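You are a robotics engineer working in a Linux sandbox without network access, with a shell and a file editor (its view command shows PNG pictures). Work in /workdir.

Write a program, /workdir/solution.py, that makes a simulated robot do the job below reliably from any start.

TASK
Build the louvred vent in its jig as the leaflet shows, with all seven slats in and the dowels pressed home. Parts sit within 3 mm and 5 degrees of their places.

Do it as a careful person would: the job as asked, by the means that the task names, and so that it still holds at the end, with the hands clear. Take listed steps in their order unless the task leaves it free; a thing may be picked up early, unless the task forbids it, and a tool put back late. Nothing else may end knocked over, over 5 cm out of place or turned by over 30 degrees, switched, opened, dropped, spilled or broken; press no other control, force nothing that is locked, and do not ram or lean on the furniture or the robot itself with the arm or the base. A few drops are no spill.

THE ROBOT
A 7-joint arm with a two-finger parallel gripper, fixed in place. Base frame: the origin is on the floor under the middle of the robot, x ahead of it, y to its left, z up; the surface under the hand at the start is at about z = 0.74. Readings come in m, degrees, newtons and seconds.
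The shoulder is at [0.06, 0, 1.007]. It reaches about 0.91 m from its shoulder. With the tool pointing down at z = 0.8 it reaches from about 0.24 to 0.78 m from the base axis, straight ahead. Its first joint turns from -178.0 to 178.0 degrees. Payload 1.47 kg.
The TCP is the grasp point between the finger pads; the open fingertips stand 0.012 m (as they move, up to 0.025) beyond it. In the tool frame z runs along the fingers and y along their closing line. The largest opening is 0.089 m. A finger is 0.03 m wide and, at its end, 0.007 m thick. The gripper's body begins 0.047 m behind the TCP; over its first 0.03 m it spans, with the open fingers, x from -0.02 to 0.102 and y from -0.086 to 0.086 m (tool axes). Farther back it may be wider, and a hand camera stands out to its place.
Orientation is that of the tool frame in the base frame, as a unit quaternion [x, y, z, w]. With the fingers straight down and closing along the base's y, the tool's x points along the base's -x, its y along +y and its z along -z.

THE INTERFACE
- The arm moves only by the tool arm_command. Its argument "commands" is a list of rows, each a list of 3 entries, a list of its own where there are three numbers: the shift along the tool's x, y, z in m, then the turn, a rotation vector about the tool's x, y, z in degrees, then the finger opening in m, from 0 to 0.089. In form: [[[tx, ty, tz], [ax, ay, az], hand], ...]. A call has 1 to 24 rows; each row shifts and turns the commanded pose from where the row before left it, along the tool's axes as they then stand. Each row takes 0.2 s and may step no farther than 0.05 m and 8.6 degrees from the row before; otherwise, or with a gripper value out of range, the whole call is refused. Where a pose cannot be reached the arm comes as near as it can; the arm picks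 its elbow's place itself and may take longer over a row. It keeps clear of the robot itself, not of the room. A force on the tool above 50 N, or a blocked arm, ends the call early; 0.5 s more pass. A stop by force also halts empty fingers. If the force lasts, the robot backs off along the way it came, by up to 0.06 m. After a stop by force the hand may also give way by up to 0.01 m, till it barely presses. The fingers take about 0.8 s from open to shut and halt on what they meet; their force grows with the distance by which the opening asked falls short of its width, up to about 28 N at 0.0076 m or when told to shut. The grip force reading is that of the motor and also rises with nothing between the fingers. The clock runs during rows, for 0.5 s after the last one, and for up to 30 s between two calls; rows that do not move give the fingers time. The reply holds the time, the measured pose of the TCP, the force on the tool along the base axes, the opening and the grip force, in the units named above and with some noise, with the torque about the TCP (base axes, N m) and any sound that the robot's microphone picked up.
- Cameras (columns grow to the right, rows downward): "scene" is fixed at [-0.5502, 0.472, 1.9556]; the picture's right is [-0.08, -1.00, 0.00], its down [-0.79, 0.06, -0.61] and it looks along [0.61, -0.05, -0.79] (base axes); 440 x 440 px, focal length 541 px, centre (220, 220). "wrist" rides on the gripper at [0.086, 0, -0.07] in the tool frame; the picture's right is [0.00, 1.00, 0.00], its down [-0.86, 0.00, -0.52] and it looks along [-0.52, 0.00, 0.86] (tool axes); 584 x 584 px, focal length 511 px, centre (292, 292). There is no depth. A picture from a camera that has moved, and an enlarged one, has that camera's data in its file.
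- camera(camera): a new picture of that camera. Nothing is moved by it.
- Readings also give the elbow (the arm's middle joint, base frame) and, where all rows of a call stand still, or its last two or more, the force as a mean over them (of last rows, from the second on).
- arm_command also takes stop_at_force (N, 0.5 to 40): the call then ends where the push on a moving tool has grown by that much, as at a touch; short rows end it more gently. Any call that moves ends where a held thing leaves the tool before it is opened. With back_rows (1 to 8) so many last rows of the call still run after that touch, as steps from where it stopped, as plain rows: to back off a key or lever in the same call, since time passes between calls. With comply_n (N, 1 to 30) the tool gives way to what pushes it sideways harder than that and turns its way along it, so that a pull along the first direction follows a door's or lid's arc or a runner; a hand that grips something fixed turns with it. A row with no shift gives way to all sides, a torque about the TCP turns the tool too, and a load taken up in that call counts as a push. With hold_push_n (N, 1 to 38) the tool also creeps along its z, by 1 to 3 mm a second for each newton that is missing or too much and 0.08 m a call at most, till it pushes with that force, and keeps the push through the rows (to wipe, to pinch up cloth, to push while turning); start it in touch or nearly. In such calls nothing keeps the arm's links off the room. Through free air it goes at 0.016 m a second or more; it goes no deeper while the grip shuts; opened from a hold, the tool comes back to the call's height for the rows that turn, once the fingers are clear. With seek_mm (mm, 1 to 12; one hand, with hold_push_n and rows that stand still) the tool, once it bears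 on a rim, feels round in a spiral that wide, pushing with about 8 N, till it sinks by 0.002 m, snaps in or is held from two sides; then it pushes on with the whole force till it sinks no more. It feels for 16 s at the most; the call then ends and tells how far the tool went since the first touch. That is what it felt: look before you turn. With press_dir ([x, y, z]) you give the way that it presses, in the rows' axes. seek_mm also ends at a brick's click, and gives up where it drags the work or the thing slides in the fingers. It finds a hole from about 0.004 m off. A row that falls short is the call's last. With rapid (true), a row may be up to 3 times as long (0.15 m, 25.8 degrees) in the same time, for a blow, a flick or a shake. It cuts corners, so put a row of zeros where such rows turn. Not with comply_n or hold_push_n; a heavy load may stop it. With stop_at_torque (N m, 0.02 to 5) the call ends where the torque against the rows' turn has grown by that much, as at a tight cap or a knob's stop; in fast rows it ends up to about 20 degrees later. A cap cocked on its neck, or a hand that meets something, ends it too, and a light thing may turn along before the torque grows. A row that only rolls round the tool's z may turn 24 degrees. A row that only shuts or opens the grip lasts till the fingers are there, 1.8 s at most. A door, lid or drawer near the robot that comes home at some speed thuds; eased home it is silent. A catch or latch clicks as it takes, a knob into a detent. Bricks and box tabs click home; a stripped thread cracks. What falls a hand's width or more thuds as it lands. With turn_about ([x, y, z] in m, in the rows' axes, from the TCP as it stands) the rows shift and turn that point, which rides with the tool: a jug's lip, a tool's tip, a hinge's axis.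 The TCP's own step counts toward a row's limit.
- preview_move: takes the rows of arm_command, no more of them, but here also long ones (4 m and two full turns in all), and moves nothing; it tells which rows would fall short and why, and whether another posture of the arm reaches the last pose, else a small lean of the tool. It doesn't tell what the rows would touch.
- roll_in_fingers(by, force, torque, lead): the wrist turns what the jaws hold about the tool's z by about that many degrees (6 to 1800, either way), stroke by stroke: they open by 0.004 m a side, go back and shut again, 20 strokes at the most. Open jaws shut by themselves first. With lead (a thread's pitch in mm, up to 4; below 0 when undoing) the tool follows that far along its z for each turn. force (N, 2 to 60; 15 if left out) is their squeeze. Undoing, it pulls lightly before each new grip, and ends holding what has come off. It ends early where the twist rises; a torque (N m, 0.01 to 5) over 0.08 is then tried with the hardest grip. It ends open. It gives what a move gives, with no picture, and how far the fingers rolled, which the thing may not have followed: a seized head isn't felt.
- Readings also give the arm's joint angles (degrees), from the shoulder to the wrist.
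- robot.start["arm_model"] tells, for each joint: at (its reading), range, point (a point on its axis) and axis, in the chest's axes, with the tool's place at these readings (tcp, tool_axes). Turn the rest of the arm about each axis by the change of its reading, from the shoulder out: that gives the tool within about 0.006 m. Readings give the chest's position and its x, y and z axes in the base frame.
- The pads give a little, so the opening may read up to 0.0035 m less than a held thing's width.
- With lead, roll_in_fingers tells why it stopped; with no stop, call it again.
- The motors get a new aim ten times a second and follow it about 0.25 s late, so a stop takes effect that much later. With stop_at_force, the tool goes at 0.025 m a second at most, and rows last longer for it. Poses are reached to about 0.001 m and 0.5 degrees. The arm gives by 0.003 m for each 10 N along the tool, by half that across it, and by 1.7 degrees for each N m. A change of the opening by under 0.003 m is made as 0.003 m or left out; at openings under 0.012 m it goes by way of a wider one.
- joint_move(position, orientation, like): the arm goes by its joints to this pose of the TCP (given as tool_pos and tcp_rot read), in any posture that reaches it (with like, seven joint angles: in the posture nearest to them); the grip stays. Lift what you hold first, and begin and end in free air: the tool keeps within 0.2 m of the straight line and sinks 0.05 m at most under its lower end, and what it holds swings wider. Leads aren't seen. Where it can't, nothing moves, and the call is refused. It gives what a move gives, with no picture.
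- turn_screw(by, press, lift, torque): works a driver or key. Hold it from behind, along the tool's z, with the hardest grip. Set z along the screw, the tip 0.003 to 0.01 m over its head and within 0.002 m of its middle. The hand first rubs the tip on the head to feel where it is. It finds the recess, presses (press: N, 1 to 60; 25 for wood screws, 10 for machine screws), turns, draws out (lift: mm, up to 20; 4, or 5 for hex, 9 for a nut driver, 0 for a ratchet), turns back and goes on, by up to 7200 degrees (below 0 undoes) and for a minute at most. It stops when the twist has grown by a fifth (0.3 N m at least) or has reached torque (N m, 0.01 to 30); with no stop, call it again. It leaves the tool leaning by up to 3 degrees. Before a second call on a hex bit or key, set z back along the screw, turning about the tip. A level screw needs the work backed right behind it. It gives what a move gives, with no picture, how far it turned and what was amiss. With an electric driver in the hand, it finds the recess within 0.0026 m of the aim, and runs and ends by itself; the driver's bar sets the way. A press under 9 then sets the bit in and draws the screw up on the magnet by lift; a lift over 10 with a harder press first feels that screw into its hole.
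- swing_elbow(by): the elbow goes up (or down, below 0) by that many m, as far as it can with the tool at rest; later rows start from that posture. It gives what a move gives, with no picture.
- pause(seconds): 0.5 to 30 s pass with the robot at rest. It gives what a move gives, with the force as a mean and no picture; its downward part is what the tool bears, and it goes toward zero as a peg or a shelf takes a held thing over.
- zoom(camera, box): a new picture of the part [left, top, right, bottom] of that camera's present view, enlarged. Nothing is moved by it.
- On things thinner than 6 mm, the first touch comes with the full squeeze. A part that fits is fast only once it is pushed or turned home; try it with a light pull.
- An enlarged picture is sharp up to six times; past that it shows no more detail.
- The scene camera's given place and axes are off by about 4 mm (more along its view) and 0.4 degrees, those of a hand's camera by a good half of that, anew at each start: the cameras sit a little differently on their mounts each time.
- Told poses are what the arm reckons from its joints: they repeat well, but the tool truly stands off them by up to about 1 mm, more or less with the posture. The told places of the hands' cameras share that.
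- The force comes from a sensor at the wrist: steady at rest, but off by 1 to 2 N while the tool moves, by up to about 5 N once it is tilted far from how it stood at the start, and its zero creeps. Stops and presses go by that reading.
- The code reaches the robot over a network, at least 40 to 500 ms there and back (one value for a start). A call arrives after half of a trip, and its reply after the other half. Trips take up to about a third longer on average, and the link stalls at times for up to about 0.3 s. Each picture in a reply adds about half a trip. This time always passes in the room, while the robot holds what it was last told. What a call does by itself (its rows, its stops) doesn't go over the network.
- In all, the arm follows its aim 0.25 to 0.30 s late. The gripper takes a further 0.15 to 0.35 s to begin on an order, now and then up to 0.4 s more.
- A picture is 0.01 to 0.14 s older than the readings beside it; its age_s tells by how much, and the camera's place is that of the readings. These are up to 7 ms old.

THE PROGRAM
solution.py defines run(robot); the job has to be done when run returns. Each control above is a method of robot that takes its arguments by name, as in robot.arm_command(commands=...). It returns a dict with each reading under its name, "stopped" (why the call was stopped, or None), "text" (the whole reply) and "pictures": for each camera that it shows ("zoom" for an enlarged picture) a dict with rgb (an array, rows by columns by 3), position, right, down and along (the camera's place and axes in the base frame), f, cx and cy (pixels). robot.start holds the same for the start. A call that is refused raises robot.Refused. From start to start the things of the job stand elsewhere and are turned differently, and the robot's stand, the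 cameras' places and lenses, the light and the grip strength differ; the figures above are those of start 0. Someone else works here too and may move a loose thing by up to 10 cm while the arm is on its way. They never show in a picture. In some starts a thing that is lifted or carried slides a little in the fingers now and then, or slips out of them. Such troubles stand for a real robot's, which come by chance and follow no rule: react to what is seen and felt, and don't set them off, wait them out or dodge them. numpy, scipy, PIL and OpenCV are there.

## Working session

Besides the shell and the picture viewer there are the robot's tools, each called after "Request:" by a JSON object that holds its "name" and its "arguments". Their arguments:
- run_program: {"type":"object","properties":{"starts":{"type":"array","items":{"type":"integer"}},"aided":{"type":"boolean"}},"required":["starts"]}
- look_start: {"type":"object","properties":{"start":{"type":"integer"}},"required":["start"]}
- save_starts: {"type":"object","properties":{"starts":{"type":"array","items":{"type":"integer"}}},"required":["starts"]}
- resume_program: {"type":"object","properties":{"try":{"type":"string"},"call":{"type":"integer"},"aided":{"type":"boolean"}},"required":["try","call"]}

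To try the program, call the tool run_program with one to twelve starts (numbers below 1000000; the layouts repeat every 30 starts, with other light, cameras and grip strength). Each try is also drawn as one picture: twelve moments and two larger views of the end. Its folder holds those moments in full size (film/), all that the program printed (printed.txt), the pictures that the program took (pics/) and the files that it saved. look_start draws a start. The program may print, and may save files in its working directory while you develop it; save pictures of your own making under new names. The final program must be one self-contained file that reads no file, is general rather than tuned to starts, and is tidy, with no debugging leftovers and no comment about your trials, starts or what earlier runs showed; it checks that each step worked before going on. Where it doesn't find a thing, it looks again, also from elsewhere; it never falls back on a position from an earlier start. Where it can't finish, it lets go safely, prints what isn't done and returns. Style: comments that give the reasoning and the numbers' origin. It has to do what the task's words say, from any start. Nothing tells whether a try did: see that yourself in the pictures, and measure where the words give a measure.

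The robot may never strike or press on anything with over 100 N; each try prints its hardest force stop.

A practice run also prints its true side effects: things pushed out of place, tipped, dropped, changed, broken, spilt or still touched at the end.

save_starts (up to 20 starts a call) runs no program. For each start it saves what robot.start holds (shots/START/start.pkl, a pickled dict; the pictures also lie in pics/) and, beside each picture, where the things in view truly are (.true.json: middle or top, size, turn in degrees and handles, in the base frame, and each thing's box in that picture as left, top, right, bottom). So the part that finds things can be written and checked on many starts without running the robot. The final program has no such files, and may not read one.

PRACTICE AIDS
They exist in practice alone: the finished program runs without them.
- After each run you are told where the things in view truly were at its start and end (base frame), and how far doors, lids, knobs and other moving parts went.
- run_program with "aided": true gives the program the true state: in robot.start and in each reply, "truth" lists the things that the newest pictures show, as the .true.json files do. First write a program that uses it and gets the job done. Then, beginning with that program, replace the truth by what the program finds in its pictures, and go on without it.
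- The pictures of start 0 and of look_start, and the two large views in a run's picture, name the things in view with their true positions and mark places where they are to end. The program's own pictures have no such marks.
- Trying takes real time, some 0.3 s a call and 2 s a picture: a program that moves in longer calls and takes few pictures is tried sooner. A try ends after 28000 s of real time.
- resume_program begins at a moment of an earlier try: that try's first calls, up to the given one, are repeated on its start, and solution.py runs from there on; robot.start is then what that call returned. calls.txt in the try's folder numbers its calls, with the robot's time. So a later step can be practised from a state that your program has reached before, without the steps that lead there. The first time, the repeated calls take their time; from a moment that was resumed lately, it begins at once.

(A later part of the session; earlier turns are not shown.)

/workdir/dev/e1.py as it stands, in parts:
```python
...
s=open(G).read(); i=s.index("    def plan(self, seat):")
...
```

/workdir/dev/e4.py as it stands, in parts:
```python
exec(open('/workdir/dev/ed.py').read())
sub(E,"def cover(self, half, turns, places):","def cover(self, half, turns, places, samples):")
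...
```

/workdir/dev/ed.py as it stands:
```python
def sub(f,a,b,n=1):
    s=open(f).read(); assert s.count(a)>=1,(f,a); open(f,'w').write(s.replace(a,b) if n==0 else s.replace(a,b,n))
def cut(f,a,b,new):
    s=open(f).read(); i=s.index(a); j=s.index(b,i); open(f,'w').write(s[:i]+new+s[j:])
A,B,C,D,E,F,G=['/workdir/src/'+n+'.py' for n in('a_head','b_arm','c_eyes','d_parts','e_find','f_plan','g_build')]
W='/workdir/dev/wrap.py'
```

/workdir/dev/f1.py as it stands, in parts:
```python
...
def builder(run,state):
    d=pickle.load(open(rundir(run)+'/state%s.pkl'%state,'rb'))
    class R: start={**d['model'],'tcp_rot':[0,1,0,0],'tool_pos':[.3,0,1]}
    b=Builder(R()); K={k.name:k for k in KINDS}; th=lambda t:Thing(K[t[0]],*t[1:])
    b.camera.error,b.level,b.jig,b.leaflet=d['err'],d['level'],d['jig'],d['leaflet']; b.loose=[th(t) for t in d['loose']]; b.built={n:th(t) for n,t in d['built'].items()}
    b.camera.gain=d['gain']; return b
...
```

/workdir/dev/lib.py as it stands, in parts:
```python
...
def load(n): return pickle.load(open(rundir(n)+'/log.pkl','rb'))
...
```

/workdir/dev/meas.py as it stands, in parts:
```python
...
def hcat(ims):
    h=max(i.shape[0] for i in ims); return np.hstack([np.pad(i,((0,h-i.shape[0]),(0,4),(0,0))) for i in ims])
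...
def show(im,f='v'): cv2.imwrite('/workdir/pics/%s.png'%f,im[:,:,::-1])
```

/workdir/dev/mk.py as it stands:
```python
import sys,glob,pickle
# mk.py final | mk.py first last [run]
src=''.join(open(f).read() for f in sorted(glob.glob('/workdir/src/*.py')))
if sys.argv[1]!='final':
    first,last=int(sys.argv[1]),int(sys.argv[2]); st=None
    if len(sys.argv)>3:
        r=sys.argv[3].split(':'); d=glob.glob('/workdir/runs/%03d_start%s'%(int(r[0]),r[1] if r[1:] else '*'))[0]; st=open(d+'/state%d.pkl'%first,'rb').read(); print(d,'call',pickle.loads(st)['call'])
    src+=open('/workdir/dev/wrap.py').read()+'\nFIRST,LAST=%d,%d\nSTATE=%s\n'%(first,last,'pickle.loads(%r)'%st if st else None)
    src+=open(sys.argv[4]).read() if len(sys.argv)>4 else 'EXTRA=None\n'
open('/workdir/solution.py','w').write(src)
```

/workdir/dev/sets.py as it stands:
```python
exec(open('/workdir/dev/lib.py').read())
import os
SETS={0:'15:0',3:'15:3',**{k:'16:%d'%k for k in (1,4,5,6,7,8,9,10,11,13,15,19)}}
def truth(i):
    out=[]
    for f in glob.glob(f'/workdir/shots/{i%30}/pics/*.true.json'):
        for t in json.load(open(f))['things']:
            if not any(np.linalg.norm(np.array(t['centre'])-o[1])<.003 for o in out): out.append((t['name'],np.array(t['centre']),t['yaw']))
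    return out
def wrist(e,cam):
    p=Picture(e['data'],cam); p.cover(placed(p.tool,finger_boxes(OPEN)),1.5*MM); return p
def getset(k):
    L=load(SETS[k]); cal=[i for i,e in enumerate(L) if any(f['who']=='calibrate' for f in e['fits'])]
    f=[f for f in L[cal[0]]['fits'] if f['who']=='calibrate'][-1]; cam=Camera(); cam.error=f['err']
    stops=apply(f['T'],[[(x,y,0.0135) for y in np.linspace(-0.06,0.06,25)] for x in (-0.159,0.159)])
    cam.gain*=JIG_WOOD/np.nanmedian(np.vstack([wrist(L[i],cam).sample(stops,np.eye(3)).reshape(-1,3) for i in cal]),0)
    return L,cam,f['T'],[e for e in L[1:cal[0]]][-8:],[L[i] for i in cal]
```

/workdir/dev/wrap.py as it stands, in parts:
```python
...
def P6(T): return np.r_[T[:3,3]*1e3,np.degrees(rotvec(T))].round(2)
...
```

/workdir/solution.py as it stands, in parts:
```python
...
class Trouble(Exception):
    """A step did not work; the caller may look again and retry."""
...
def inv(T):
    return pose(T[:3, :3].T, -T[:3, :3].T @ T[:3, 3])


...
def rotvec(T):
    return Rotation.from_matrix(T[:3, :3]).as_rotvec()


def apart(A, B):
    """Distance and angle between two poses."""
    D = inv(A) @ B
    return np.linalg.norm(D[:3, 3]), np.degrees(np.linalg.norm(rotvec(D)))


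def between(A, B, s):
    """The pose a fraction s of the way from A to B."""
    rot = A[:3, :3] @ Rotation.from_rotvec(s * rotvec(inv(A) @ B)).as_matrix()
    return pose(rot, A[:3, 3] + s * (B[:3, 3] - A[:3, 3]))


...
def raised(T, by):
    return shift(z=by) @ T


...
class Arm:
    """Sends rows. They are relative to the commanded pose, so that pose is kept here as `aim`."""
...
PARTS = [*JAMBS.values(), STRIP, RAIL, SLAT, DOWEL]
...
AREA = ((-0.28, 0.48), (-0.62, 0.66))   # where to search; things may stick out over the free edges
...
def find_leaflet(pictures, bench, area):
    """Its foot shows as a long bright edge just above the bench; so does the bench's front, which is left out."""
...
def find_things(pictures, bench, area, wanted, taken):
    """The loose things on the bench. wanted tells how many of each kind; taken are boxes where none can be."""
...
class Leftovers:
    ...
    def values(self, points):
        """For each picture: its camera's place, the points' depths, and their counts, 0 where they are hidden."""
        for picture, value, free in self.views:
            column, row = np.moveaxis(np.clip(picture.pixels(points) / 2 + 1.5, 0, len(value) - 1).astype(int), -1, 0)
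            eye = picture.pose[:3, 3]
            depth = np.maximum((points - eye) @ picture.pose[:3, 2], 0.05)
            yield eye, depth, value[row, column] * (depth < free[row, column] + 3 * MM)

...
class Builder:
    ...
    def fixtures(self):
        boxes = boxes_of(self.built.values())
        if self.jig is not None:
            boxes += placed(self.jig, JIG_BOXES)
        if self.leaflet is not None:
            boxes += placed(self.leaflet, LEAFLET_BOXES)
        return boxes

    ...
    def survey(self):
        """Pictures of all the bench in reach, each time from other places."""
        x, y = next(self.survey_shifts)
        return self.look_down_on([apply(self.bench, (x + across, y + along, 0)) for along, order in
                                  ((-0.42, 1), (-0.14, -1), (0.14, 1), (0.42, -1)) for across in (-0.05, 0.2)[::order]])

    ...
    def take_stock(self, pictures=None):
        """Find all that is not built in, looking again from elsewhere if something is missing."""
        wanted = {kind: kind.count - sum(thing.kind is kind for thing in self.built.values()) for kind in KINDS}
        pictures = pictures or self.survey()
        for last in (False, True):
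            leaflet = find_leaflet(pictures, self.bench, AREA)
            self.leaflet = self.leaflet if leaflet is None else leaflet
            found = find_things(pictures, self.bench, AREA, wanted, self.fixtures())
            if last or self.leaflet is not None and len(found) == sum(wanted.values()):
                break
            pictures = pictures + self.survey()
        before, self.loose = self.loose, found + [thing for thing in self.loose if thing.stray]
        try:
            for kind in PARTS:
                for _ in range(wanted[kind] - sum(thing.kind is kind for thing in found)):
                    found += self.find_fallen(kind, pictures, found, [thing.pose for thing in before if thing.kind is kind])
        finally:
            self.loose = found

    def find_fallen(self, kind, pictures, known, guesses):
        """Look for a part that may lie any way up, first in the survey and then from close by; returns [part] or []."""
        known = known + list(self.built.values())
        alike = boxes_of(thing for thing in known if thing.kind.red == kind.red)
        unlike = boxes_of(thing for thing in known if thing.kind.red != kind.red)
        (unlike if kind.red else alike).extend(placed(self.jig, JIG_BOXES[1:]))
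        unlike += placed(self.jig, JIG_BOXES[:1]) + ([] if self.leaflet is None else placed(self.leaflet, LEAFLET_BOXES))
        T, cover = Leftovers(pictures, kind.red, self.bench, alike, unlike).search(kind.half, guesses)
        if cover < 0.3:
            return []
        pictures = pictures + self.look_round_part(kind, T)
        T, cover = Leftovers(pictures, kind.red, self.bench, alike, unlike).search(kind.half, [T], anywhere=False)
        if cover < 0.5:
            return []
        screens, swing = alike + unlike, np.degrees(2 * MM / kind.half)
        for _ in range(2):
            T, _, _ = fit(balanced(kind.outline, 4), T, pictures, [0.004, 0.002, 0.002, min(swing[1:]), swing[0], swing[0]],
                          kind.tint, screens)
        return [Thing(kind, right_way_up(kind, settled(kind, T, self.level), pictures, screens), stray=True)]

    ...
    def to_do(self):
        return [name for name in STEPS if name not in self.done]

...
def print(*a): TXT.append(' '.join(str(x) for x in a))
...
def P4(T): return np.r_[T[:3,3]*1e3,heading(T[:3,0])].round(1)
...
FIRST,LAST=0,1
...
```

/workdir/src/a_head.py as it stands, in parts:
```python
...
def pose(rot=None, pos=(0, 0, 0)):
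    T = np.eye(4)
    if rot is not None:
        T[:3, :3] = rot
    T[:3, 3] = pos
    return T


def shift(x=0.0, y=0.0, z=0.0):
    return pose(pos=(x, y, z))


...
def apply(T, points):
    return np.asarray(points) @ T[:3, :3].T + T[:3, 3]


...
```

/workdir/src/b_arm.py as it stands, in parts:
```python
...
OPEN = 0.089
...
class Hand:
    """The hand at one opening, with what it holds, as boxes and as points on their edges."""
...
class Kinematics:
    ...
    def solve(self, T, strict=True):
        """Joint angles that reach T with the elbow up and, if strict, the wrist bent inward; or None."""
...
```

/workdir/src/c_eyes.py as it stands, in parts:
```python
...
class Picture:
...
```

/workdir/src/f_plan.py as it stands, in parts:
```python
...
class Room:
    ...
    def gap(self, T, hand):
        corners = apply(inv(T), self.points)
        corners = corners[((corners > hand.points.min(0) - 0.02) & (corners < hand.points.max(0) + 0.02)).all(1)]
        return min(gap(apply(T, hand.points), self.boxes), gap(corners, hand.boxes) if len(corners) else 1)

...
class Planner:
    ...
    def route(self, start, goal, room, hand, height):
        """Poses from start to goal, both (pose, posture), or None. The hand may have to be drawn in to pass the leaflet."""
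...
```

```bash
cd /workdir && grep -vE "^    at |STOCK" runs/026_start2/log.txt | cut -c1-190
```

```text
  recover call 34 w 0.0 [418.8 208.4 855.3  -6.9]
    call 38 t 87.9 F [0.0, 0.0, -0.3] M [-0.01, 0.0, -0.01] w 0.0301 
    leftovers 16 pics cover 4.58 (array([420.6, 265.5, 754.8, 170.5]), array([0.  , 1.  , 0.06]))
    leftovers 20 pics cover 11.61 (array([418.5, 265.4, 752.9, 170.4]), array([-0.  ,  1.  ,  0.02]))
    fit find_fallen pic 1 d [-0.18 -1.06  0.57  1.76  0.03 -0.03] share 0.96 n 2826
    fit find_fallen pic 1 d [ 0.   -0.01  0.    0.01  0.   -0.  ] share 0.96 n 2826
    fit <lambda> pic 1 d [-0.01  0.    0.    0.    0.    0.  ] share 0.04 n 8
    fit <lambda> pic 1 d [-0.08  0.    0.    0.    0.    0.  ] share 0.68 n 718
    fit <lambda> pic 1 d [0.05 0.   0.   0.   0.   0.  ] share 0.05 n 50
    fit <lambda> pic 1 d [0.01 0.   0.   0.   0.   0.  ] share 0.40 n 83
FALLEN left jamb [(array([418.8, 265.9, 752.3,  -9.6]), array([ 0., -1.,  0.]))]
STEP 0 left jamb call 86 t 193.6 real 185
  stage axis 2 onward False 174
    close see_part pic 21 [ 0.17  0.47  0.   -0.   -0.   -0.02]
    call 92 t 224.2 F [0.1, -1.2, 0.5] M [0.11, -0.02, -0.14] w 0.0555 
    call 94 t 228.4 F [-0.1, -1.0, -0.7] M [0.09, -0.05, -0.13] w 0.0459 
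  picked left jamb grip [   5.94  -19.15    0.     41.77 -100.84 -100.84] cost 1.5 w 0.0459
    grain 0.66 [-0.79 -0.02 -0.21]
    close see_hold pic 22 None
    hold pic 22 True [-0.79  0.02 -0.   -0.  ]
    call 98 t 240.9 F [-0.5, 0.5, -0.1] M [-0.09, -0.12, -0.08] w 0.0459 stopped in row 16: the force on the tool changed by as much as was ask
  set down [ 406.5  240.6  890.3 -119.1]
  stage axis 0 onward True 86
    close see_part pic 23 [-0.   -1.45 -0.97 -0.01 -0.18 -0.17]
    call 108 t 265.6 F [-0.5, -0.4, -1.1] M [-0.12, -0.04, 0.07] w 0.0344 
    call 110 t 269.3 F [-0.6, -0.2, -2.3] M [-0.13, -0.05, 0.1] w 0.0239 
  picked left jamb grip [  3.81   0.    24.1  173.87  -0.   -46.59] cost 1.0 w 0.0239
    grain 0.46 [-0.33 -0.7   0.18]
    hold pic 24 True [-0.34 -0.48 -0.67  0.21]
    call 114 t 279.7 F [0.0, -0.7, -0.9] M [0.08, -0.02, -0.06] w 0.0239 
    call 115 t 284.6 F [-0.4, -0.7, -0.6] M [0.09, -0.02, -0.05] w 0.0239 
    call 116 t 286.4 F [-0.8, -0.9, 1.0] M [0.11, -0.13, -0.07] w 0.0239 
    grain 0.94 [-0.   -0.04  0.03]
    hold pic 25 True [0.01 0.03 0.01 0.01]
    seat error -0.7 0.9 0.3
  entered True aim (0, 0) drift [0. 0. 0. 0.]
    fit look_into_jig pic 26 d [ 0.55  0.37  0.    0.    0.   -0.16] share 0.64 n 176
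  frame [('left jamb', array([ 0.5, 82.4, 23. , -0.2]))]
    fit see_seated pic 26 d [ 0.53  0.35 -0.05  0.    0.   -0.16] share 0.72 n 249
  checked, left -0.1
END call 121 t 295.5 real 282
```

View /workdir/runs/026_start2/film.png

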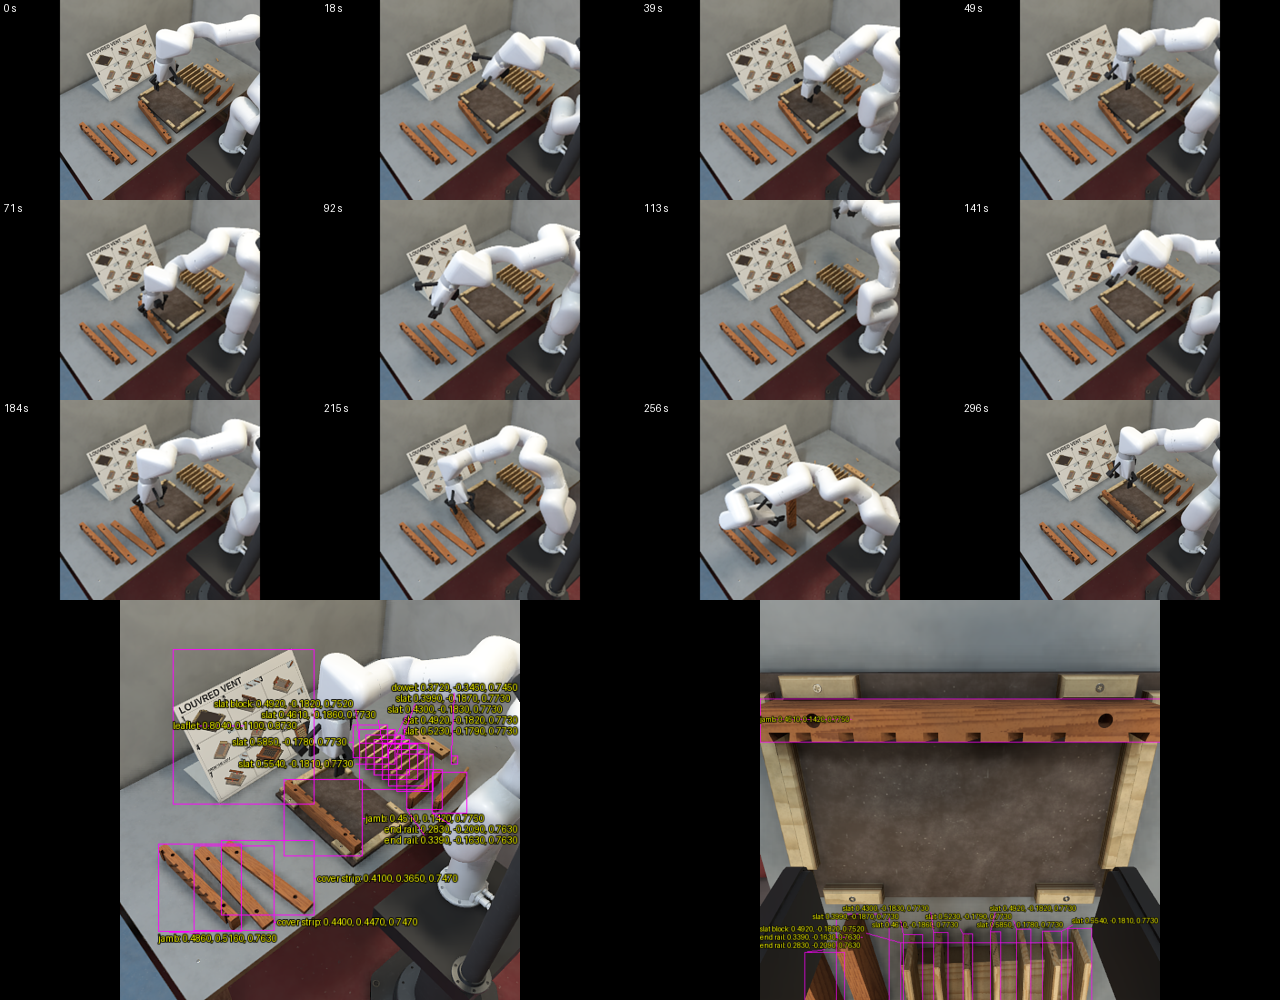

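```bash
cd /workdir && python - <<'EOF'
exec(open('/workdir/dev/ed.py').read())
cut(G,"        for last in (False, True):\n            leaflet","    def find_fallen(",'''        before = self.loose
        for last in (False, True):
            leaflet = find_leaflet(pictures, self.bench, AREA)
            self.leaflet = self.leaflet if leaflet is None else leaflet
            found = find_things(pictures, self.bench, AREA, wanted, self.fixtures())
            self.loose = found + [thing for thing in before if thing.stray]
            for kind in PARTS:
                olds = [thing for thing in before if thing.kind is kind]
                if last or any(thing.stray for thing in olds):
                    for _ in range(wanted[kind] - sum(thing.kind is kind for thing in found)):
                        found += self.find_fallen(kind, pictures, found, [thing.pose for thing in olds])
            if last or self.leaflet is not None and len(found) == sum(wanted.values()):
                break
            pictures = pictures + self.survey()
        self.loose = found

''')
EOF
for f in runs/0{17,21,23,25}_start*/log.txt; do awk -v f=${f:5:12} '/^STEP/{s=$2" "$3" "$4} /picked/{p=1; a=last} /^    at/{last=$2" "$3" "$4" "$5} /TROUBLE.*slipped/{print f,s,"from",a,"at",$(NF-4),$(NF-3),$(NF-2),$(NF-1)}' $f; done
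cat > dev/x7.py <<'EOF'
# emulated slips: DROPS[step] = fraction of the carry at which the fingers open
EXTRA=None
_follow=Arm.follow; ARMED=[None]; DONE=set()
_tr=Builder.travel
def _travel(s,goal,height=0.06):
    i=NAMES.index(s.to_do()[0]) if s.to_do() else -1
    key=round(float(s.robot.start['tool_pos'][0])*1e4)
    if s.held and i not in DONE and i in DROPS:
        DONE.add(i); rng=np.random.default_rng([SEED,i,int(abs(s.jig[1,3])*1e3)]); ARMED[0]=rng.choice([0,0,0.1,0.25,0.5,0.8,1])+rng.uniform(0,0.08) if DROPS[i] is None else DROPS[i]
    _tr(s,goal,height)
Builder.travel=_travel
def follow(s,poses,step=0.03,degrees=7.0,rest=0,**o):
    if ARMED[0] is None or o: return _follow(s,poses,step,degrees,rest,**o)
    f,ARMED[0]=ARMED[0],None; path=[s.aim]
    for T in poses:
        A=path[-1]; d,a=apart(A,T); n=int(max(1,np.ceil(d/step-1e-6),np.ceil(a/degrees-1e-6))); path+=[between(A,T,(i+1)/n) for i in range(n)]
    k=int(np.clip(round(f*(len(path)-5)),1,len(path)-4)); part=path[max(0,k-19):k+4]
    if k>19: _follow(s,path[1:k-18],step*1.01,degrees*1.01)
    w=s.reply['width']+0.005; n=len(part)-1
    rows=[[D[:3,3].tolist(),np.degrees(rotvec(D)).tolist(),float(max(w,0.0125) if j>=n-3 else 0)] for j,D in enumerate(inv(A)@B for A,B in zip(part,part[1:]))]
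    s.reply=s.robot.arm_command(commands=rows); s.aim=part[-1]; print('DROP f %.2f'%f,P4(s.measured))
    s.opening=0; _follow(s,[raised(s.aim,0.0)],rest=0) if False else None
    s.opening=max(w,0.0125); _follow(s,[s.aim],rest=2); s.reply={**s.reply,'width':0.0}; s.lost=True
    raise Trouble('DROPPED')
Arm.follow=follow
_holds=Builder.holds
Builder.holds=lambda s:_holds(s) and not getattr(s.arm,'lost',False)
_pk2=Builder.pick
def _pick2(s,t,g): s.arm.lost=False; _pk2(s,t,g)
Builder.pick=_pick2
EOF
cat > dev/mkd.sh <<'EOF'
#!/bin/bash
# mkd.sh FIRST LAST 'DROPS dict' SEED [RUN:START]
cd /workdir; python dev/mk.py $1 $2 $5; sed -i 's/^EXTRA=None$//' solution.py; cat dev/x7.py >> solution.py; echo "DROPS=$3; SEED=$4" >> solution.py
EOF
chmod +x dev/mkd.sh; dev/mkd.sh 0 8 'dict.fromkeys([0,1,2,3,4,5,6])' 1
```

```text
021_start8/l 12 dowel (1, from [460.5 27.4 832.2 81.9] at 0.0 [463.4 130.4 861.2
023_start2/l 0 left jamb from [411.6 220.7 848.2 -8. at 0.0 [418.5 208.4 855.3
023_start3/l 1 right jamb from [201.5 553.1 848.2 48.6] at 0.0 [211.1 548. 870.9
023_start5/l 16 cover strip from [ -12.8 697.4 832. at [ 4.4 697.4 870.6
023_start9/l 1 right jamb from [ 56.8 612.9 847.2 at 0.0 [332.4 443. 821.8
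025_start5/l 2 end rail from [381.6 103.8 851.4 128.5] at [374.5 121.4 874.2 128.
025_start8/l 11 dowel (1, from [380.1 146.1 832.2 96. at 0.0 [380.3 146. 853.5
025_start8/l 12 dowel (1, from [453. 188.5 832.2 105.5] at 0.0 [453.4 189.4 853.4
```

Request:
{"name": "run_program", "arguments": {"starts": [0,4,6,11]}}

```text
start 0: the program ran to its end; ended at 596 s after 238 calls; force stops 1, the hardest at 50 N; side effects: louvre jamb2 is still touched; picture: runs/027_start0/film.png
truly, at the start (base frame, m): jamb middle [0.227, 0.441, 0.763], turned -137.0 degrees; end rail middle [0.417, 0.106, 0.763], turned 55.0 degrees; cover strip middle [0.097, 0.594, 0.747], turned -137.0 degrees; jamb middle [0.265, 0.621, 0.763], turned 56.0 degrees; end rail middle [0.543, -0.032, 0.763], turned 167.0 degrees; cover strip middle [0.114, 0.751, 0.747], turned 45.0 degrees; slat middle [0.626, 0.286, 0.773], turned -45.0 degrees; slat middle [0.605, 0.263, 0.773], turned -45.0 degrees; slat middle [0.581, 0.244, 0.773], turned -45.0 degrees; slat middle [0.56, 0.221, 0.773], turned -45.0 degrees; slat middle [0.54, 0.197, 0.773], turned -45.0 degrees; slat middle [0.515, 0.178, 0.773], turned -45.0 degrees; slat middle [0.494, 0.155, 0.773], turned -45.0 degrees; dowel middle [0.357, 0.192, 0.745], turned 132.0 degrees; dowel middle [0.696, 0.191, 0.745], turned -138.0 degrees; dowel middle [0.744, 0.023, 0.745], turned 51.0 degrees
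truly, at the end (base frame, m): jamb middle [0.289, 0.419, 0.775], turned -135.0 degrees; end rail middle [0.417, 0.106, 0.763], turned 55.0 degrees; cover strip middle [0.097, 0.594, 0.747], turned -137.0 degrees; jamb middle [0.273, 0.598, 0.792], turned 45.0 degrees; end rail middle [0.543, -0.032, 0.763], turned 167.0 degrees; cover strip middle [0.114, 0.751, 0.747], turned 45.0 degrees; slat middle [0.56, 0.221, 0.773], turned -45.0 degrees; slat middle [0.54, 0.197, 0.773], turned -45.0 degrees; slat middle [0.515, 0.178, 0.773], turned -45.0 degrees; slat middle [0.494, 0.155, 0.773], turned -45.0 degrees; leaflet middle [0.628, 0.506, 0.873], turned -45.0 degrees
Trouble: DROPPED.; Trouble: the left jamb is not where it was.; Trouble: a move was stopped: stopped in row 21: the force on the tool ; Trouble: DROPPED.; n failed) dst.cols < SHRT_MAX && dst.rows < SHRT_MAX && src.cols < SHRT_MAX && src.rows < SHRT_MAX in function 'remap'

start 4: the program ran to its end; ended at 1759 s after 765 calls; force stops 1, the hardest at 72 N; side effects: none; picture: runs/027_start4/film.png
truly, at the start (base frame, m): jamb middle [0.217, 0.429, 0.763], turned -138.0 degrees; end rail middle [0.413, 0.074, 0.763], turned 44.0 degrees; cover strip middle [0.099, 0.558, 0.747], turned 46.0 degrees; jamb middle [0.214, 0.517, 0.763], turned -128.0 degrees; end rail middle [0.503, 0.043, 0.763], turned 43.0 degrees; cover strip middle [0.189, 0.741, 0.747], turned 47.0 degrees; slat middle [0.608, 0.277, 0.773], turned -37.0 degrees; slat middle [0.591, 0.251, 0.773], turned -37.0 degrees; slat middle [0.569, 0.229, 0.773], turned -37.0 degrees; slat middle [0.552, 0.203, 0.773], turned -37.0 degrees; slat middle [0.535, 0.177, 0.773], turned -37.0 degrees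; slat middle [0.513, 0.155, 0.773], turned -37.0 degrees; slat middle [0.496, 0.129, 0.773], turned -37.0 degrees; dowel middle [0.698, 0.405, 0.745], turned -32.0 degrees; dowel middle [0.395, 0.155, 0.745], turned 80.0 degrees; dowel middle [0.361, 0.069, 0.745], turned -109.0 degrees
truly, at the end (base frame, m): jamb middle [0.288, 0.418, 0.775], turned -135.0 degrees; end rail middle [0.254, 0.268, 0.775], turned 45.0 degrees; cover strip middle [0.099, 0.558, 0.747], turned 46.0 degrees; jamb middle [0.405, 0.303, 0.775], turned -135.0 degrees; end rail middle [0.439, 0.453, 0.775], turned 45.0 degrees; cover strip middle [0.189, 0.741, 0.747], turned 47.0 degrees; slat middle [0.6, 0.26, 0.773], turned -39.0 degrees; slat middle [0.582, 0.234, 0.773], turned -39.0 degrees; slat middle [0.56, 0.212, 0.773], turned -39.0 degrees; slat middle [0.542, 0.187, 0.773], turned -39.0 degrees; slat middle [0.524, 0.161, 0.773], turned -39.0 degrees; slat middle [0.501, 0.14, 0.773], turned -39.0 degrees; slat middle [0.48, 0.109, 0.824], turned -129.0 degrees; dowel middle [0.698, 0.405, 0.745], turned -32.0 degrees; dowel middle [0.395, 0.155, 0.745], turned 80.0 degrees; dowel middle [0.361, 0.069, 0.745], turned -109.0 degrees
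Trouble: DROPPED.; Trouble: DROPPED.; Trouble: a move was stopped: stopped in row 24: the force on the tool ; Trouble: the right jamb does not go in.; Trouble: DROPPED.; Trouble: DROPPED.; Trouble: DROPPED.; Trouble: the part slipped out of the fingers.; Trouble: the slat is not where it was.; Trouble: the slat is not where it was.; Trouble: the slat is not where it was.; Trouble: the slat is not where it was.; Trouble: the slat is not where it was.; Not done slat 1; END call 765 t 1759.2 real 1825

start 6: the program ran to its end; ended at 502 s after 175 calls; force stops 0; side effects: louvre jamb1 is still touched; picture: runs/027_start6/film.png
truly, at the start (base frame, m): jamb middle [0.18, 0.504, 0.763], turned 43.0 degrees; end rail middle [0.322, 0.127, 0.763], turned 43.0 degrees; cover strip middle [0.081, 0.626, 0.747], turned 46.0 degrees; jamb middle [0.173, 0.616, 0.763], turned -144.0 degrees; end rail middle [0.594, -0.031, 0.763], turned 129.0 degrees; cover strip middle [0.006, 0.665, 0.747], turned -133.0 degrees; slat middle [0.601, 0.332, 0.773], turned -52.0 degrees; slat middle [0.578, 0.311, 0.773], turned -52.0 degrees; slat middle [0.551, 0.295, 0.773], turned -52.0 degrees; slat middle [0.528, 0.274, 0.773], turned -52.0 degrees; slat middle [0.504, 0.253, 0.773], turned -52.0 degrees; slat middle [0.478, 0.237, 0.773], turned -52.0 degrees; slat middle [0.454, 0.217, 0.773], turned -52.0 degrees; dowel middle [0.522, 0.129, 0.745], turned -5.0 degrees; dowel middle [0.718, 0.211, 0.745], turned -132.0 degrees; dowel middle [0.364, 0.219, 0.745], turned 100.0 degrees
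truly, at the end (base frame, m): jamb middle [-0.045, 0.747, 0.792], turned -135.0 degrees; cover strip middle [0.081, 0.626, 0.747], turned 46.0 degrees; jamb middle [0.173, 0.616, 0.763], turned -144.0 degrees; end rail middle [0.594, -0.031, 0.763], turned 129.0 degrees; cover strip middle [0.006, 0.665, 0.747], turned -133.0 degrees; slat middle [0.601, 0.332, 0.773], turned -52.0 degrees; slat middle [0.578, 0.311, 0.773], turned -52.0 degrees; slat middle [0.551, 0.295, 0.773], turned -52.0 degrees; slat middle [0.528, 0.274, 0.773], turned -52.0 degrees; slat middle [0.504, 0.253, 0.773], turned -52.0 degrees; slat middle [0.478, 0.237, 0.773], turned -52.0 degrees; slat middle [0.454, 0.217, 0.773], turned -52.0 degrees
Trouble: DROPPED.; Trouble: a move was stopped: stopped in row 20: the arm was blocked (a; Trouble: a move was stopped: stopped in row 18: the arm was blocked (a; n failed) dst.cols < SHRT_MAX && dst.rows < SHRT_MAX && src.cols < SHRT_MAX && src.rows < SHRT_MAX in function 'remap'

start 11: the program ran to its end; ended at 2492 s after 1134 calls; force stops 0; side effects: none; picture: runs/027_start11/film.png
truly, at the start (base frame, m): jamb middle [0.481, 0.433, 0.763], turned 12.0 degrees; end rail middle [0.314, 0.176, 0.763], turned 173.0 degrees; cover strip middle [0.536, 0.619, 0.747], turned -1.0 degrees; jamb middle [0.491, 0.519, 0.763], turned -176.0 degrees; end rail middle [0.386, -0.098, 0.763], turned 178.0 degrees; cover strip middle [0.472, 0.689, 0.747], turned 179.0 degrees; slat middle [0.644, 0.021, 0.773], turned -101.0 degrees; slat middle [0.613, 0.025, 0.773], turned -101.0 degrees; slat middle [0.583, 0.035, 0.773], turned -101.0 degrees; slat middle [0.552, 0.039, 0.773], turned -101.0 degrees; slat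 middle [0.522, 0.043, 0.773], turned -101.0 degrees; slat middle [0.492, 0.053, 0.773], turned -101.0 degrees; slat middle [0.461, 0.057, 0.773], turned -101.0 degrees; dowel middle [0.656, -0.092, 0.745], turned 20.0 degrees; dowel middle [0.661, -0.171, 0.745], turned 13.0 degrees; dowel middle [0.739, -0.011, 0.745], turned -24.0 degrees
truly, at the end (base frame, m): jamb middle [0.5, 0.342, 0.775], turned -180.0 degrees; end rail middle [0.369, 0.26, 0.775], turned 180.0 degrees; cover strip middle [0.536, 0.619, 0.747], turned -1.0 degrees; jamb middle [0.5, 0.178, 0.775], turned 180.0 degrees; end rail middle [0.409, -0.242, 0.749], turned -157.0 degrees; cover strip middle [0.472, 0.689, 0.747], turned 179.0 degrees; slat middle [0.644, 0.021, 0.773], turned -101.0 degrees; slat middle [0.613, 0.025, 0.773], turned -101.0 degrees; slat middle [0.583, 0.035, 0.773], turned -101.0 degrees; slat middle [0.552, 0.039, 0.773], turned -101.0 degrees; slat middle [0.522, 0.043, 0.773], turned -101.0 degrees; slat middle [0.492, 0.054, 0.773], turned -101.0 degrees; slat middle [0.46, 0.057, 0.773], turned -101.0 degrees; dowel middle [0.661, -0.171, 0.745], turned 13.0 degrees; dowel middle [0.739, -0.011, 0.745], turned -24.0 degrees; dowel block middle [0.525, -0.136, 0.75], turned -90.0 degrees
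Trouble: DROPPED.; Trouble: DROPPED.; Trouble: the part slipped out of the fingers.; Trouble: DROPPED.; Trouble: DROPPED.; Trouble: a pose is out of reach.; Trouble: a pose is out of reach.; Trouble: no grip takes a end rail to its place.; Trouble: no grip takes a end rail to its place.; Trouble: no grip takes a end rail to its place.; Trouble: no grip takes a end rail to its place.; Not done far rail; END call 1134 t 2491.7 real 2614
```

```bash
cd /workdir && f(){ grep -vE "STOCK|fit <lambda>|fit find_f|^    call.*w 0\.[0-9]* $|fit calib|fit look|frame|fit see_seated" $1 | cut -c1-${2:-170}; }; f runs/027_start0/log.txt | awk '/^STEP 0/{p=1} p' | grep -vE "^    at" | head -70; grep -B3 -A1 "TEXT.*force" runs/027_start0/log.txt | cut -c1-300
```

```text
STEP 0 left jamb call 30 t 62.8 real 55
    close see_part pic 12 [ 0.01 -0.26  0.    0.    0.   -0.04]
  picked left jamb grip [  0.     0.    19.94 180.     0.     0.  ] cost 0.0 w 0.0241
DROP f 0.30 [257.9 431.4 854.7  43.5]
Trouble: DROPPED.
  recover call 39 w 0.0 [257.8 431.2 854.5  43.4]
    leftovers 8 pics cover 1.87 (array([193.4, 475.4, 757. ,  32.1]), array([ 0.01,  1.  , -0.01]))
    leftovers 12 pics cover 8.76 (array([192.3, 474.2, 753.5,  32.2]), array([0.  , 1.  , 0.03]))
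FALLEN left jamb [(array([192.2, 474.3, 752.2,  32.1]), array([ 0., -1., -0.]))]
STEP 0 left jamb call 74 t 170.0 real 145
  stage axis 2 onward False 174
    close see_part pic 26 None
Trouble: the left jamb is not where it was.
  recover call 76 w 0.0888 [ 256.6  514.6  835.5 -147.8]
    leftovers 8 pics cover 2.85 (array([ 193.3,  474.5,  757.6, -147.4]), array([-0.01,  0.99,  0.13]))
    leftovers 12 pics cover 9.69 (array([ 193. ,  474.2,  754.2, -147.6]), array([-0.01,  1.  ,  0.04]))
FALLEN left jamb [(array([192.4, 474.3, 752.2,  32.2]), array([ 0., -1.,  0.]))]
STEP 0 left jamb call 112 t 269.2 real 229
  stage axis 2 onward False 174
    close see_part pic 40 [ 0.59 -0.68  0.    0.   -0.   -0.11]
  picked left jamb grip [ -64.06  -19.15    0.     41.77 -100.84 -100.84] cost 2.5 w 0.0459
    grain 0.67 [-0.6   0.18  0.7 ]
    hold pic 41 True [-0.34  0.24 -0.07 -0.  ]
    call 125 t 317.5 F [-0.1, 0.6, 0.0] M [-0.1, -0.04, -0.03] w 0.0459 stopped in row 16: the force on the tool changed by as much as was ask
  set down [159.3 427.8 890.2  14.8]
  stage axis 0 onward True 86
    call 128 t 326.8 F [-0.3, 0.9, 1.7] M [-0.11, -0.07, -0.02] w 0.0888 stopped in row 21: the force on the tool passed its limit at 50 N (the
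    TEXT 128  [0.086, -0.0247, 1.3019] | joints allow a turn about the tool's z of: [170.0, -220.0] | chest position: [0.0, -0.0002, 1.0069] | chest axes: [[1.0, 0.0, 0.0
Trouble: a move was stopped: stopped in row 21: the force on the tool passed its limit at 50 N (the readings are from after the stop); the commanded pose is now the measu
  recover call 128 w 0.0888 [128.5 395.2 993.1  80. ]
    leftovers 8 pics cover 0.76 (array([159. , 427.7, 896.3, -74.6]), array([ 1.  , -0.01, -0.  ]))
    leftovers 12 pics cover 3.43 (array([ 159. ,  427.1,  892.6, -134.4]), array([ 1.  , -0.01,  0.01]))
FALLEN left jamb [(array([158.9, 427.6, 889.8, -83. ]), array([ 1., -0.,  0.]))]
STEP 0 left jamb call 163 t 403.7 real 377
    close see_part pic 55 [-0.   -0.01 -0.18  0.24  0.21 -0.19]
  picked left jamb grip [ 33.81   0.    24.1  173.87  -0.   -46.59] cost 1.33 w 0.0241
    grain 0.56 [-2.02 -0.44  0.  ]
    hold pic 56 True [-1.61 -0.03 -0.2  -0.12]
    grain 0.92 [ 0.35  0.14 -0.19]
    hold pic 57 True [ 0.65 -0.15  0.86  0.14]
    seat error 0.3 0.3 0.3
  entered True aim (0, 0) drift [0. 0. 0. 0.]
  checked, left 0.1
STEP 1 right jamb call 182 t 457.4 real 437
    close see_part pic 59 [ 0.25 -0.08  0.    0.    0.   -0.13]
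  picked right jamb grip [  0.     0.    19.94 180.     0.     0.  ] cost 0.0 w 0.0241
DROP f 0.08 [ 259.6  625.9  935.8 -128. ]
Trouble: DROPPED.
  recover call 190 w 0.0 [ 259.6  625.9  935.7 -128. ]
  checked, left 0.1
    leftovers 8 pics cover 2.32 (array([305.2, 592.3, 757.2,  51. ]), array([-0.02,  0.99, -0.12]))
    leftovers 12 pics cover 9.37 (array([303.6, 589.8, 752.9,  51.2]), array([-0.,  1.,  0.]))
FALLEN right jamb [(array([ 303.3,  590. ,  752.2, -128.8]), array([ 0., -1.,  0.]))]
STEP 1 right jamb call 228 t 566.2 real 557
  stage axis 2 onward False 174
  stage axis 0 onward False 86
    close see_part pic 74 [-0.56  0.18  0.    0.    0.    0.04]
  picked right jamb grip [  -0.    -15.4     0.     -0.   -127.28 -127.28] cost 0.0 w 0.0459
Traceback (most recent call last):
  File "solution.py", line 2175, in run
    b.work()
    ~~~~~~^^
  File "solution.py", line 2049, in work
    self.build_in(self.to_do()[0])
    ~~~~~~~~~~~~~^^^^^^^^^^^^^^^^^
  File "solution.py", line 2160, in _build_in
    i=NAMES.index(name); save_state(s,'state%d.pkl'%i if not os.path.exists('state%d.pkl'%i) else 'state%d_%d.pkl'%(i,NTR[0])); print('STEP',i,name,'call',NCALL[0],'t',s.
                                                                                                                                                                          
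  File "solution.py", line 1952, in build_in
    self.fetch(seat)
Trouble: a move was stopped: stopped in row 21: the force on the tool passed its limit at 50 N (the readings are from after the stop); the commanded pose is now the measured one.
```

```bash
cd /workdir && grep -E -A12 "^STEP 0 left jamb call 112" runs/027_start0/log.txt | grep -E "^    at"; sed -n 122,131p runs/027_start0/calls.txt | cut -c1-300; ls runs/027_start0/pics | grep -E "^1(2|3)[0-9]"; grep -E "TEXT.*(passed|blocked)" -B4 runs/027_start{4,6}/log.txt | grep -E "   at|call .*stopped|STEP|set down|picked" | cut -c1-220
```

```text
    at [ 138.1  440.2  836.4 -147.8] q [  65   34    2   96   23   89 -153] off [-0.42 -0.32  0.08]
    at [154.3 447.5 866.1 104.8] q [101  42 -22  81  -4 101 -25] off [-0.4   0.15  0.02]
122 310.0 s arm_command
123 310.4 s camera
124 313.4 s arm_command
125 317.5 s arm_command
126 319.5 s arm_command
127 321.3 s arm_command
128 326.8 s arm_command
129 327.2 s camera
130 327.9 s camera
131 329.3 s arm_command
122_wrist.json
122_wrist.png
124_wrist.json
124_wrist.png
126_wrist.json
126_wrist.png
130_wrist.json
130_wrist.png
135_wrist.json
135_wrist.png
138_wrist.json
138_wrist.png
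runs/027_start4/log.txt-    call 154 t 360.7 F [0.6, -0.1, 0.3] M [-0.08, 0.07, -0.09] w 0.0461 stopped in row 15: the force on the tool changed by as much as was ask
runs/027_start4/log.txt-  set down [158.8 427.5 889.3  15. ]
runs/027_start4/log.txt-    call 157 t 370.2 F [-0.1, -0.4, 4.0] M [0.08, -0.01, -0.01] w 0.0888 stopped in row 24: the force on the tool passed its limit at 72 N (the
runs/027_start6/log.txt-    call 105 t 326.4 F [-0.1, -0.1, -0.1] M [0.07, -0.03, -0.02] w 0.0888 stopped in row 20: the arm was blocked (arm near the robot's body); th
runs/027_start6/log.txt-    at [ 535.8    6.8 1086.5    0.8] q [  2 -23  -1 132   0  40   0] off [-0.03  0.12 -0.3 ]
runs/027_start6/log.txt-    at [ 40.9 663.5 979.5 135.1] q [ 80  21   3 102  65  41 -98] off [ 0.1  -0.27 -0.16]
runs/027_start6/log.txt-    call 133 t 386.4 F [-0.5, -0.3, -0.2] M [0.04, -0.06, -0.01] w 0.0888 stopped in row 18: the arm was blocked (arm near the robot's body); th
```

```bash
cd /workdir && python - <<'EOF'
exec(open('/workdir/dev/lib.py').read())
ims=[]
for k,calls in ((0,(128,)),(4,(157,)),(6,(105,133))):
    L=load('27:%d'%k)
    fs=sorted(glob.glob(f'/workdir/runs/027_start{k}/pics/*_scene.png'))
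    print([f[-13:] for f in fs])
    for f in fs:
        n=int(f.split('/')[-1].split('_')[0])
        if any(abs(n-c)<12 for c in calls): ims.append(cv2.imread(f)[...,::-1])
show(hcat(ims))
EOF
grep -E -B8 "call 105 t" runs/027_start6/log.txt | cut -c1-150;  grep -E "TEXT (105|133)" runs/027_start6/log.txt | cut -c1-500; grep -E "recover call (105|133|157)" runs/027_start{4,6}/log.txt
```

```text
['000_scene.png', '053_scene.png', '100_scene.png', '160_scene.png', '228_scene.png']
['000_scene.png', '055_scene.png', '130_scene.png', '192_scene.png', '311_scene.png', '373_scene.png', '437_scene.png', '496_scene.png', '564_scene.png', '618_scene.png', '677_scene.png', '732_scene.png', '768_scene.png']
['000_scene.png', '055_scene.png', '133_scene.png', '163_scene.png']
    at [ -47.3  744.6  812.4 -135. ] q [ 103   58    2   60  -36   51 -100] off [-0.19 -0.14 -0.47]
    grain 0.68 [ 1.05 -0.51  0.06]
    hold pic 29 True [ 1.05  0.96 -0.11 -0.01]
    call 102 t 288.4 F [-0.2, 0.0, -0.1] M [0.21, -0.12, 0.04] w 0.0461 stopped in row 17: the force on the tool changed by as much as was ask
  set down [-45.5 747.1 752.3  45. ]
  stage axis 1 open True 264
  stage axis 2 onward False 174
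  stage axis 0 onward False 86
    call 105 t 326.4 F [-0.1, -0.1, -0.1] M [0.07, -0.03, -0.02] w 0.0888 stopped in row 20: the arm was blocked (arm near the robot's body); th
    TEXT 105  [-0.0161, 0.2621, 1.1272] | joints allow a turn about the tool's z of: [0.0, -180.0] | chest position: [0.0001, 0.0001, 1.007] | chest axes: [[1.0, 0.0, 0.0], [0.0, 1.0, 0.0], [0.0, 0.0, 1.0]] | stops so far: 1 | stopped in row 20: the arm was blocked (arm near the robot's body); the commanded pose is now the measured one
    TEXT 133  [0.0029, 0.1721, 1.2429] | joints allow a turn about the tool's z of: [10.0, -190.0] | chest position: [-0.0, 0.0001, 1.007] | chest axes: [[1.0, 0.0001, 0.0001], [-0.0001, 1.0, 0.0], [-0.0001, 0.0, 1.0]] | stops so far: 2 | stopped in row 18: the arm was blocked (arm near the robot's body); the commanded pose is now the measured one
runs/027_start4/log.txt:  recover call 157 w 0.0888 [128.  411.5 991.8  80.2]
runs/027_start6/log.txt:  recover call 105 w 0.0888 [-47.1 744.3 838.1 125.3]
runs/027_start6/log.txt:  recover call 133 w 0.0888 [-71.2 617.9 917.3  95.5]
```

View /workdir/pics/v.png

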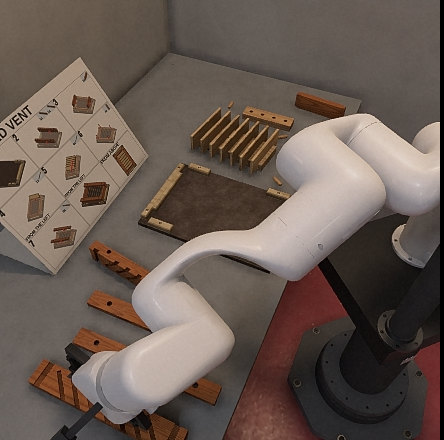

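```bash
cd /workdir && ls runs/027_start0/state*; cat > dev/f3.py <<'EOF'
exec(open('/workdir/dev/f1.py').read().split("if __name__")[0])
b=builder('27:0','0_3'); L=load('27:0')
j=[t for t in b.loose if t.stray][0]; print(P6(j.pose))
T0=Picture(L[41]['data'],b.camera).tool; print('pic41',P4(T0),T0[:3,2])
Ts=Picture(L[43]['data'],b.camera).tool; print('stop',P4(Ts),Ts[:3,2],Ts[:3,0])
Tg=Picture(L[55]['data'],b.camera).tool; print('goal',P4(Tg),Tg[:3,2],Tg[:3,0])
way=T0[:3,2]*[-1,-1,0]; way/=np.linalg.norm(way); S=shift(*way*.035)@raised(T0,-.04)
room=b.room(); hand=Hand(OPEN)
r=b.planner.route((S,np.array([101,42,-22,81,-4,101,-25.])),(Tg,b.kinematics.solve(Tg)),room,hand,0.06)
for T in [S]+r: print(P4(T),T[:3,2].round(2),'gap %.0f'%(room.gap(T,hand)*1e3), 'jamb top in tool',(apply(inv(T),j.pose[:3,3]+[0,0,.15])*1e3).round())
print('at stop',room.gap(Ts,hand),(apply(inv(Ts),j.pose[:3,3]+[0,0,.15])*1e3).round())
show(hcat([L[42]['data']['rgb'],cv2.resize(L[43]['data']['rgb'],(440,440))]))
EOF
python dev/f3.py
```

```text
runs/027_start0/state0.pkl
runs/027_start0/state0_1.pkl
runs/027_start0/state0_2.pkl
runs/027_start0/state0_3.pkl
runs/027_start0/state1.pkl
runs/027_start0/state1_4.pkl
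[ 158.9   427.57  889.78 -119.48  -15.12 -119.48]
pic41 [154.46 447.42 866.26 105.04] [ 0.1834 -0.6832 -0.7068]
stop [  71.25  585.01 1085.76   88.83] [ 0.012   0.5192 -0.8545] [0.0174 0.8544 0.5194]
goal [ 245.64  449.22  923.24 -165.18] [-0.8372 -0.218  -0.5016] [-0.4849 -0.1284  0.8651]
[145.39 481.22 826.26 105.04] [ 0.18 -0.68 -0.71] gap 24 jamb top in tool [-190.   -1. -112.]
[145.39 481.22 964.17 105.04] [ 0.18 -0.68 -0.71] gap 32 jamb top in tool [-93.  -1. -14.]
[145.39 481.22 964.17 105.04] [ 0.18 -0.68 -0.71] gap 32 jamb top in tool [-93.  -1. -14.]
[ 152.02  477.23 1035.14  102.41] [ 0.14 -0.63 -0.76] gap 26 jamb top in tool [-41.  -4.  29.]
[ 156.21  472.02 1089.13   99.88] [ 0.1  -0.57 -0.81] gap 50 jamb top in tool [-7. -5. 66.]
[ 158.14  465.62 1088.76   97.4 ] [ 0.06 -0.51 -0.86] gap 48 jamb top in tool [-7. -4. 61.]
[ 158.    458.1  1088.27   94.96] [ 0.03 -0.44 -0.9 ] gap 45 jamb top in tool [-6. -1. 57.]
[ 156.04  449.5  1087.65   92.53] [ 0.01 -0.37 -0.93] gap 41 jamb top in tool [-3.  2. 53.]
[ 152.55  439.89 1086.9    90.09] [-0.01 -0.3  -0.95] gap 36 jamb top in tool [ 2.  7. 49.]
[ 147.83  429.36 1086.01   87.63] [-0.02 -0.23 -0.97] gap 33 jamb top in tool [ 9. 11. 45.]
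[ 142.22  418.03 1085.     85.13] [-0.02 -0.15 -0.99] gap 31 jamb top in tool [18. 16. 43.]
[ 136.1   406.05 1083.85   82.57] [-0.01 -0.07 -1.  ] gap 31 jamb top in tool [28. 20. 42.]
[ 129.86  393.65 1082.6    79.94] [ 0. -0. -1.] gap 35 jamb top in tool [38. 23. 43.]
[ 129.86  393.65 1082.6    79.94] [ 0. -0. -1.] gap 35 jamb top in tool [38. 23. 43.]
[129.86 393.65 906.9   79.94] [ 0. -0. -1.] gap -18 jamb top in tool [  38.   23. -133.]
[ 129.86  393.65 1082.6    79.94] [ 0. -0. -1.] gap 35 jamb top in tool [38. 23. 43.]
[ 129.86  393.65 1082.6    79.94] [ 0. -0. -1.] gap 35 jamb top in tool [38. 23. 43.]
[ 132.79  398.39 1085.26   84.55] [-0.04 -0.03 -1.  ] gap 33 jamb top in tool [33. 25. 43.]
[ 135.72  403.3  1088.12   89.35] [-0.09 -0.06 -0.99] gap 31 jamb top in tool [27. 27. 44.]
[ 138.71  408.32 1091.07   94.3 ] [-0.14 -0.09 -0.99] gap 31 jamb top in tool [22. 29. 46.]
[ 141.84  413.43 1093.97   99.36] [-0.19 -0.11 -0.98] gap 31 jamb top in tool [15. 30. 48.]
[ 145.18  418.57 1096.71  104.45] [-0.24 -0.13 -0.96] gap 31 jamb top in tool [ 9. 30. 50.]
[ 148.8   423.67 1099.16  109.49] [-0.29 -0.15 -0.95] gap 32 jamb top in tool [ 3. 29. 53.]
[ 152.74  428.68 1101.18  114.43] [-0.34 -0.16 -0.93] gap 33 jamb top in tool [-3. 28. 55.]
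[ 157.07  433.53 1103.82  119.21] [-0.39 -0.18 -0.9 ] gap 36 jamb top in tool [-9. 26. 58.]
[ 161.82  438.14 1106.47  123.81] [-0.44 -0.19 -0.88] gap 38 jamb top in tool [-14.  23.  62.]
[ 167.02  442.42 1108.69  128.24] [-0.48 -0.2  -0.85] gap 41 jamb top in tool [-18.  20.  66.]
[ 172.72  446.3  1110.35  132.54] [-0.53 -0.2  -0.82] gap 44 jamb top in tool [-22.  16.  69.]
[ 178.92  449.69 1111.36  136.79] [-0.57 -0.21 -0.79] gap 49 jamb top in tool [-24.  12.  73.]
[ 185.64  452.5  1111.61  141.09] [-0.61 -0.21 -0.76] gap 50 jamb top in tool [-25.   7.  76.]
[ 192.86  454.65 1111.03  145.59] [-0.65 -0.21 -0.73] gap 50 jamb top in tool [-24.   2.  80.]
[ 200.58  456.05 1109.57  150.5 ] [-0.69 -0.22 -0.69] gap 50 jamb top in tool [-23.  -2.  83.]
[ 208.78  456.63 1107.22  156.09] [-0.72 -0.22 -0.65] gap 50 jamb top in tool [-19.  -5.  87.]
[ 217.43  456.3  1103.97  162.77] [-0.76 -0.22 -0.62] gap 50 jamb top in tool [-14.  -7.  90.]
[ 226.49  455.   1099.85  171.06] [-0.79 -0.22 -0.58] gap 50 jamb top in tool [-9. -6. 94.]
[ 235.91  452.65 1094.94 -178.41] [-0.81 -0.22 -0.54] gap 50 jamb top in tool [-3. -4. 98.]
[ 245.64  449.22 1089.49 -165.18] [-0.84 -0.22 -0.5 ] gap 50 jamb top in tool [  2.   1. 102.]
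[ 245.64  449.22 1089.49 -165.18] [-0.84 -0.22 -0.5 ] gap 50 jamb top in tool [  2.   1. 102.]
[ 245.64  449.22  923.24 -165.18] [-0.84 -0.22 -0.5 ] gap 50 jamb top in tool [146.   1.  19.]
at stop 0.05 [-157.   91.  -41.]
```

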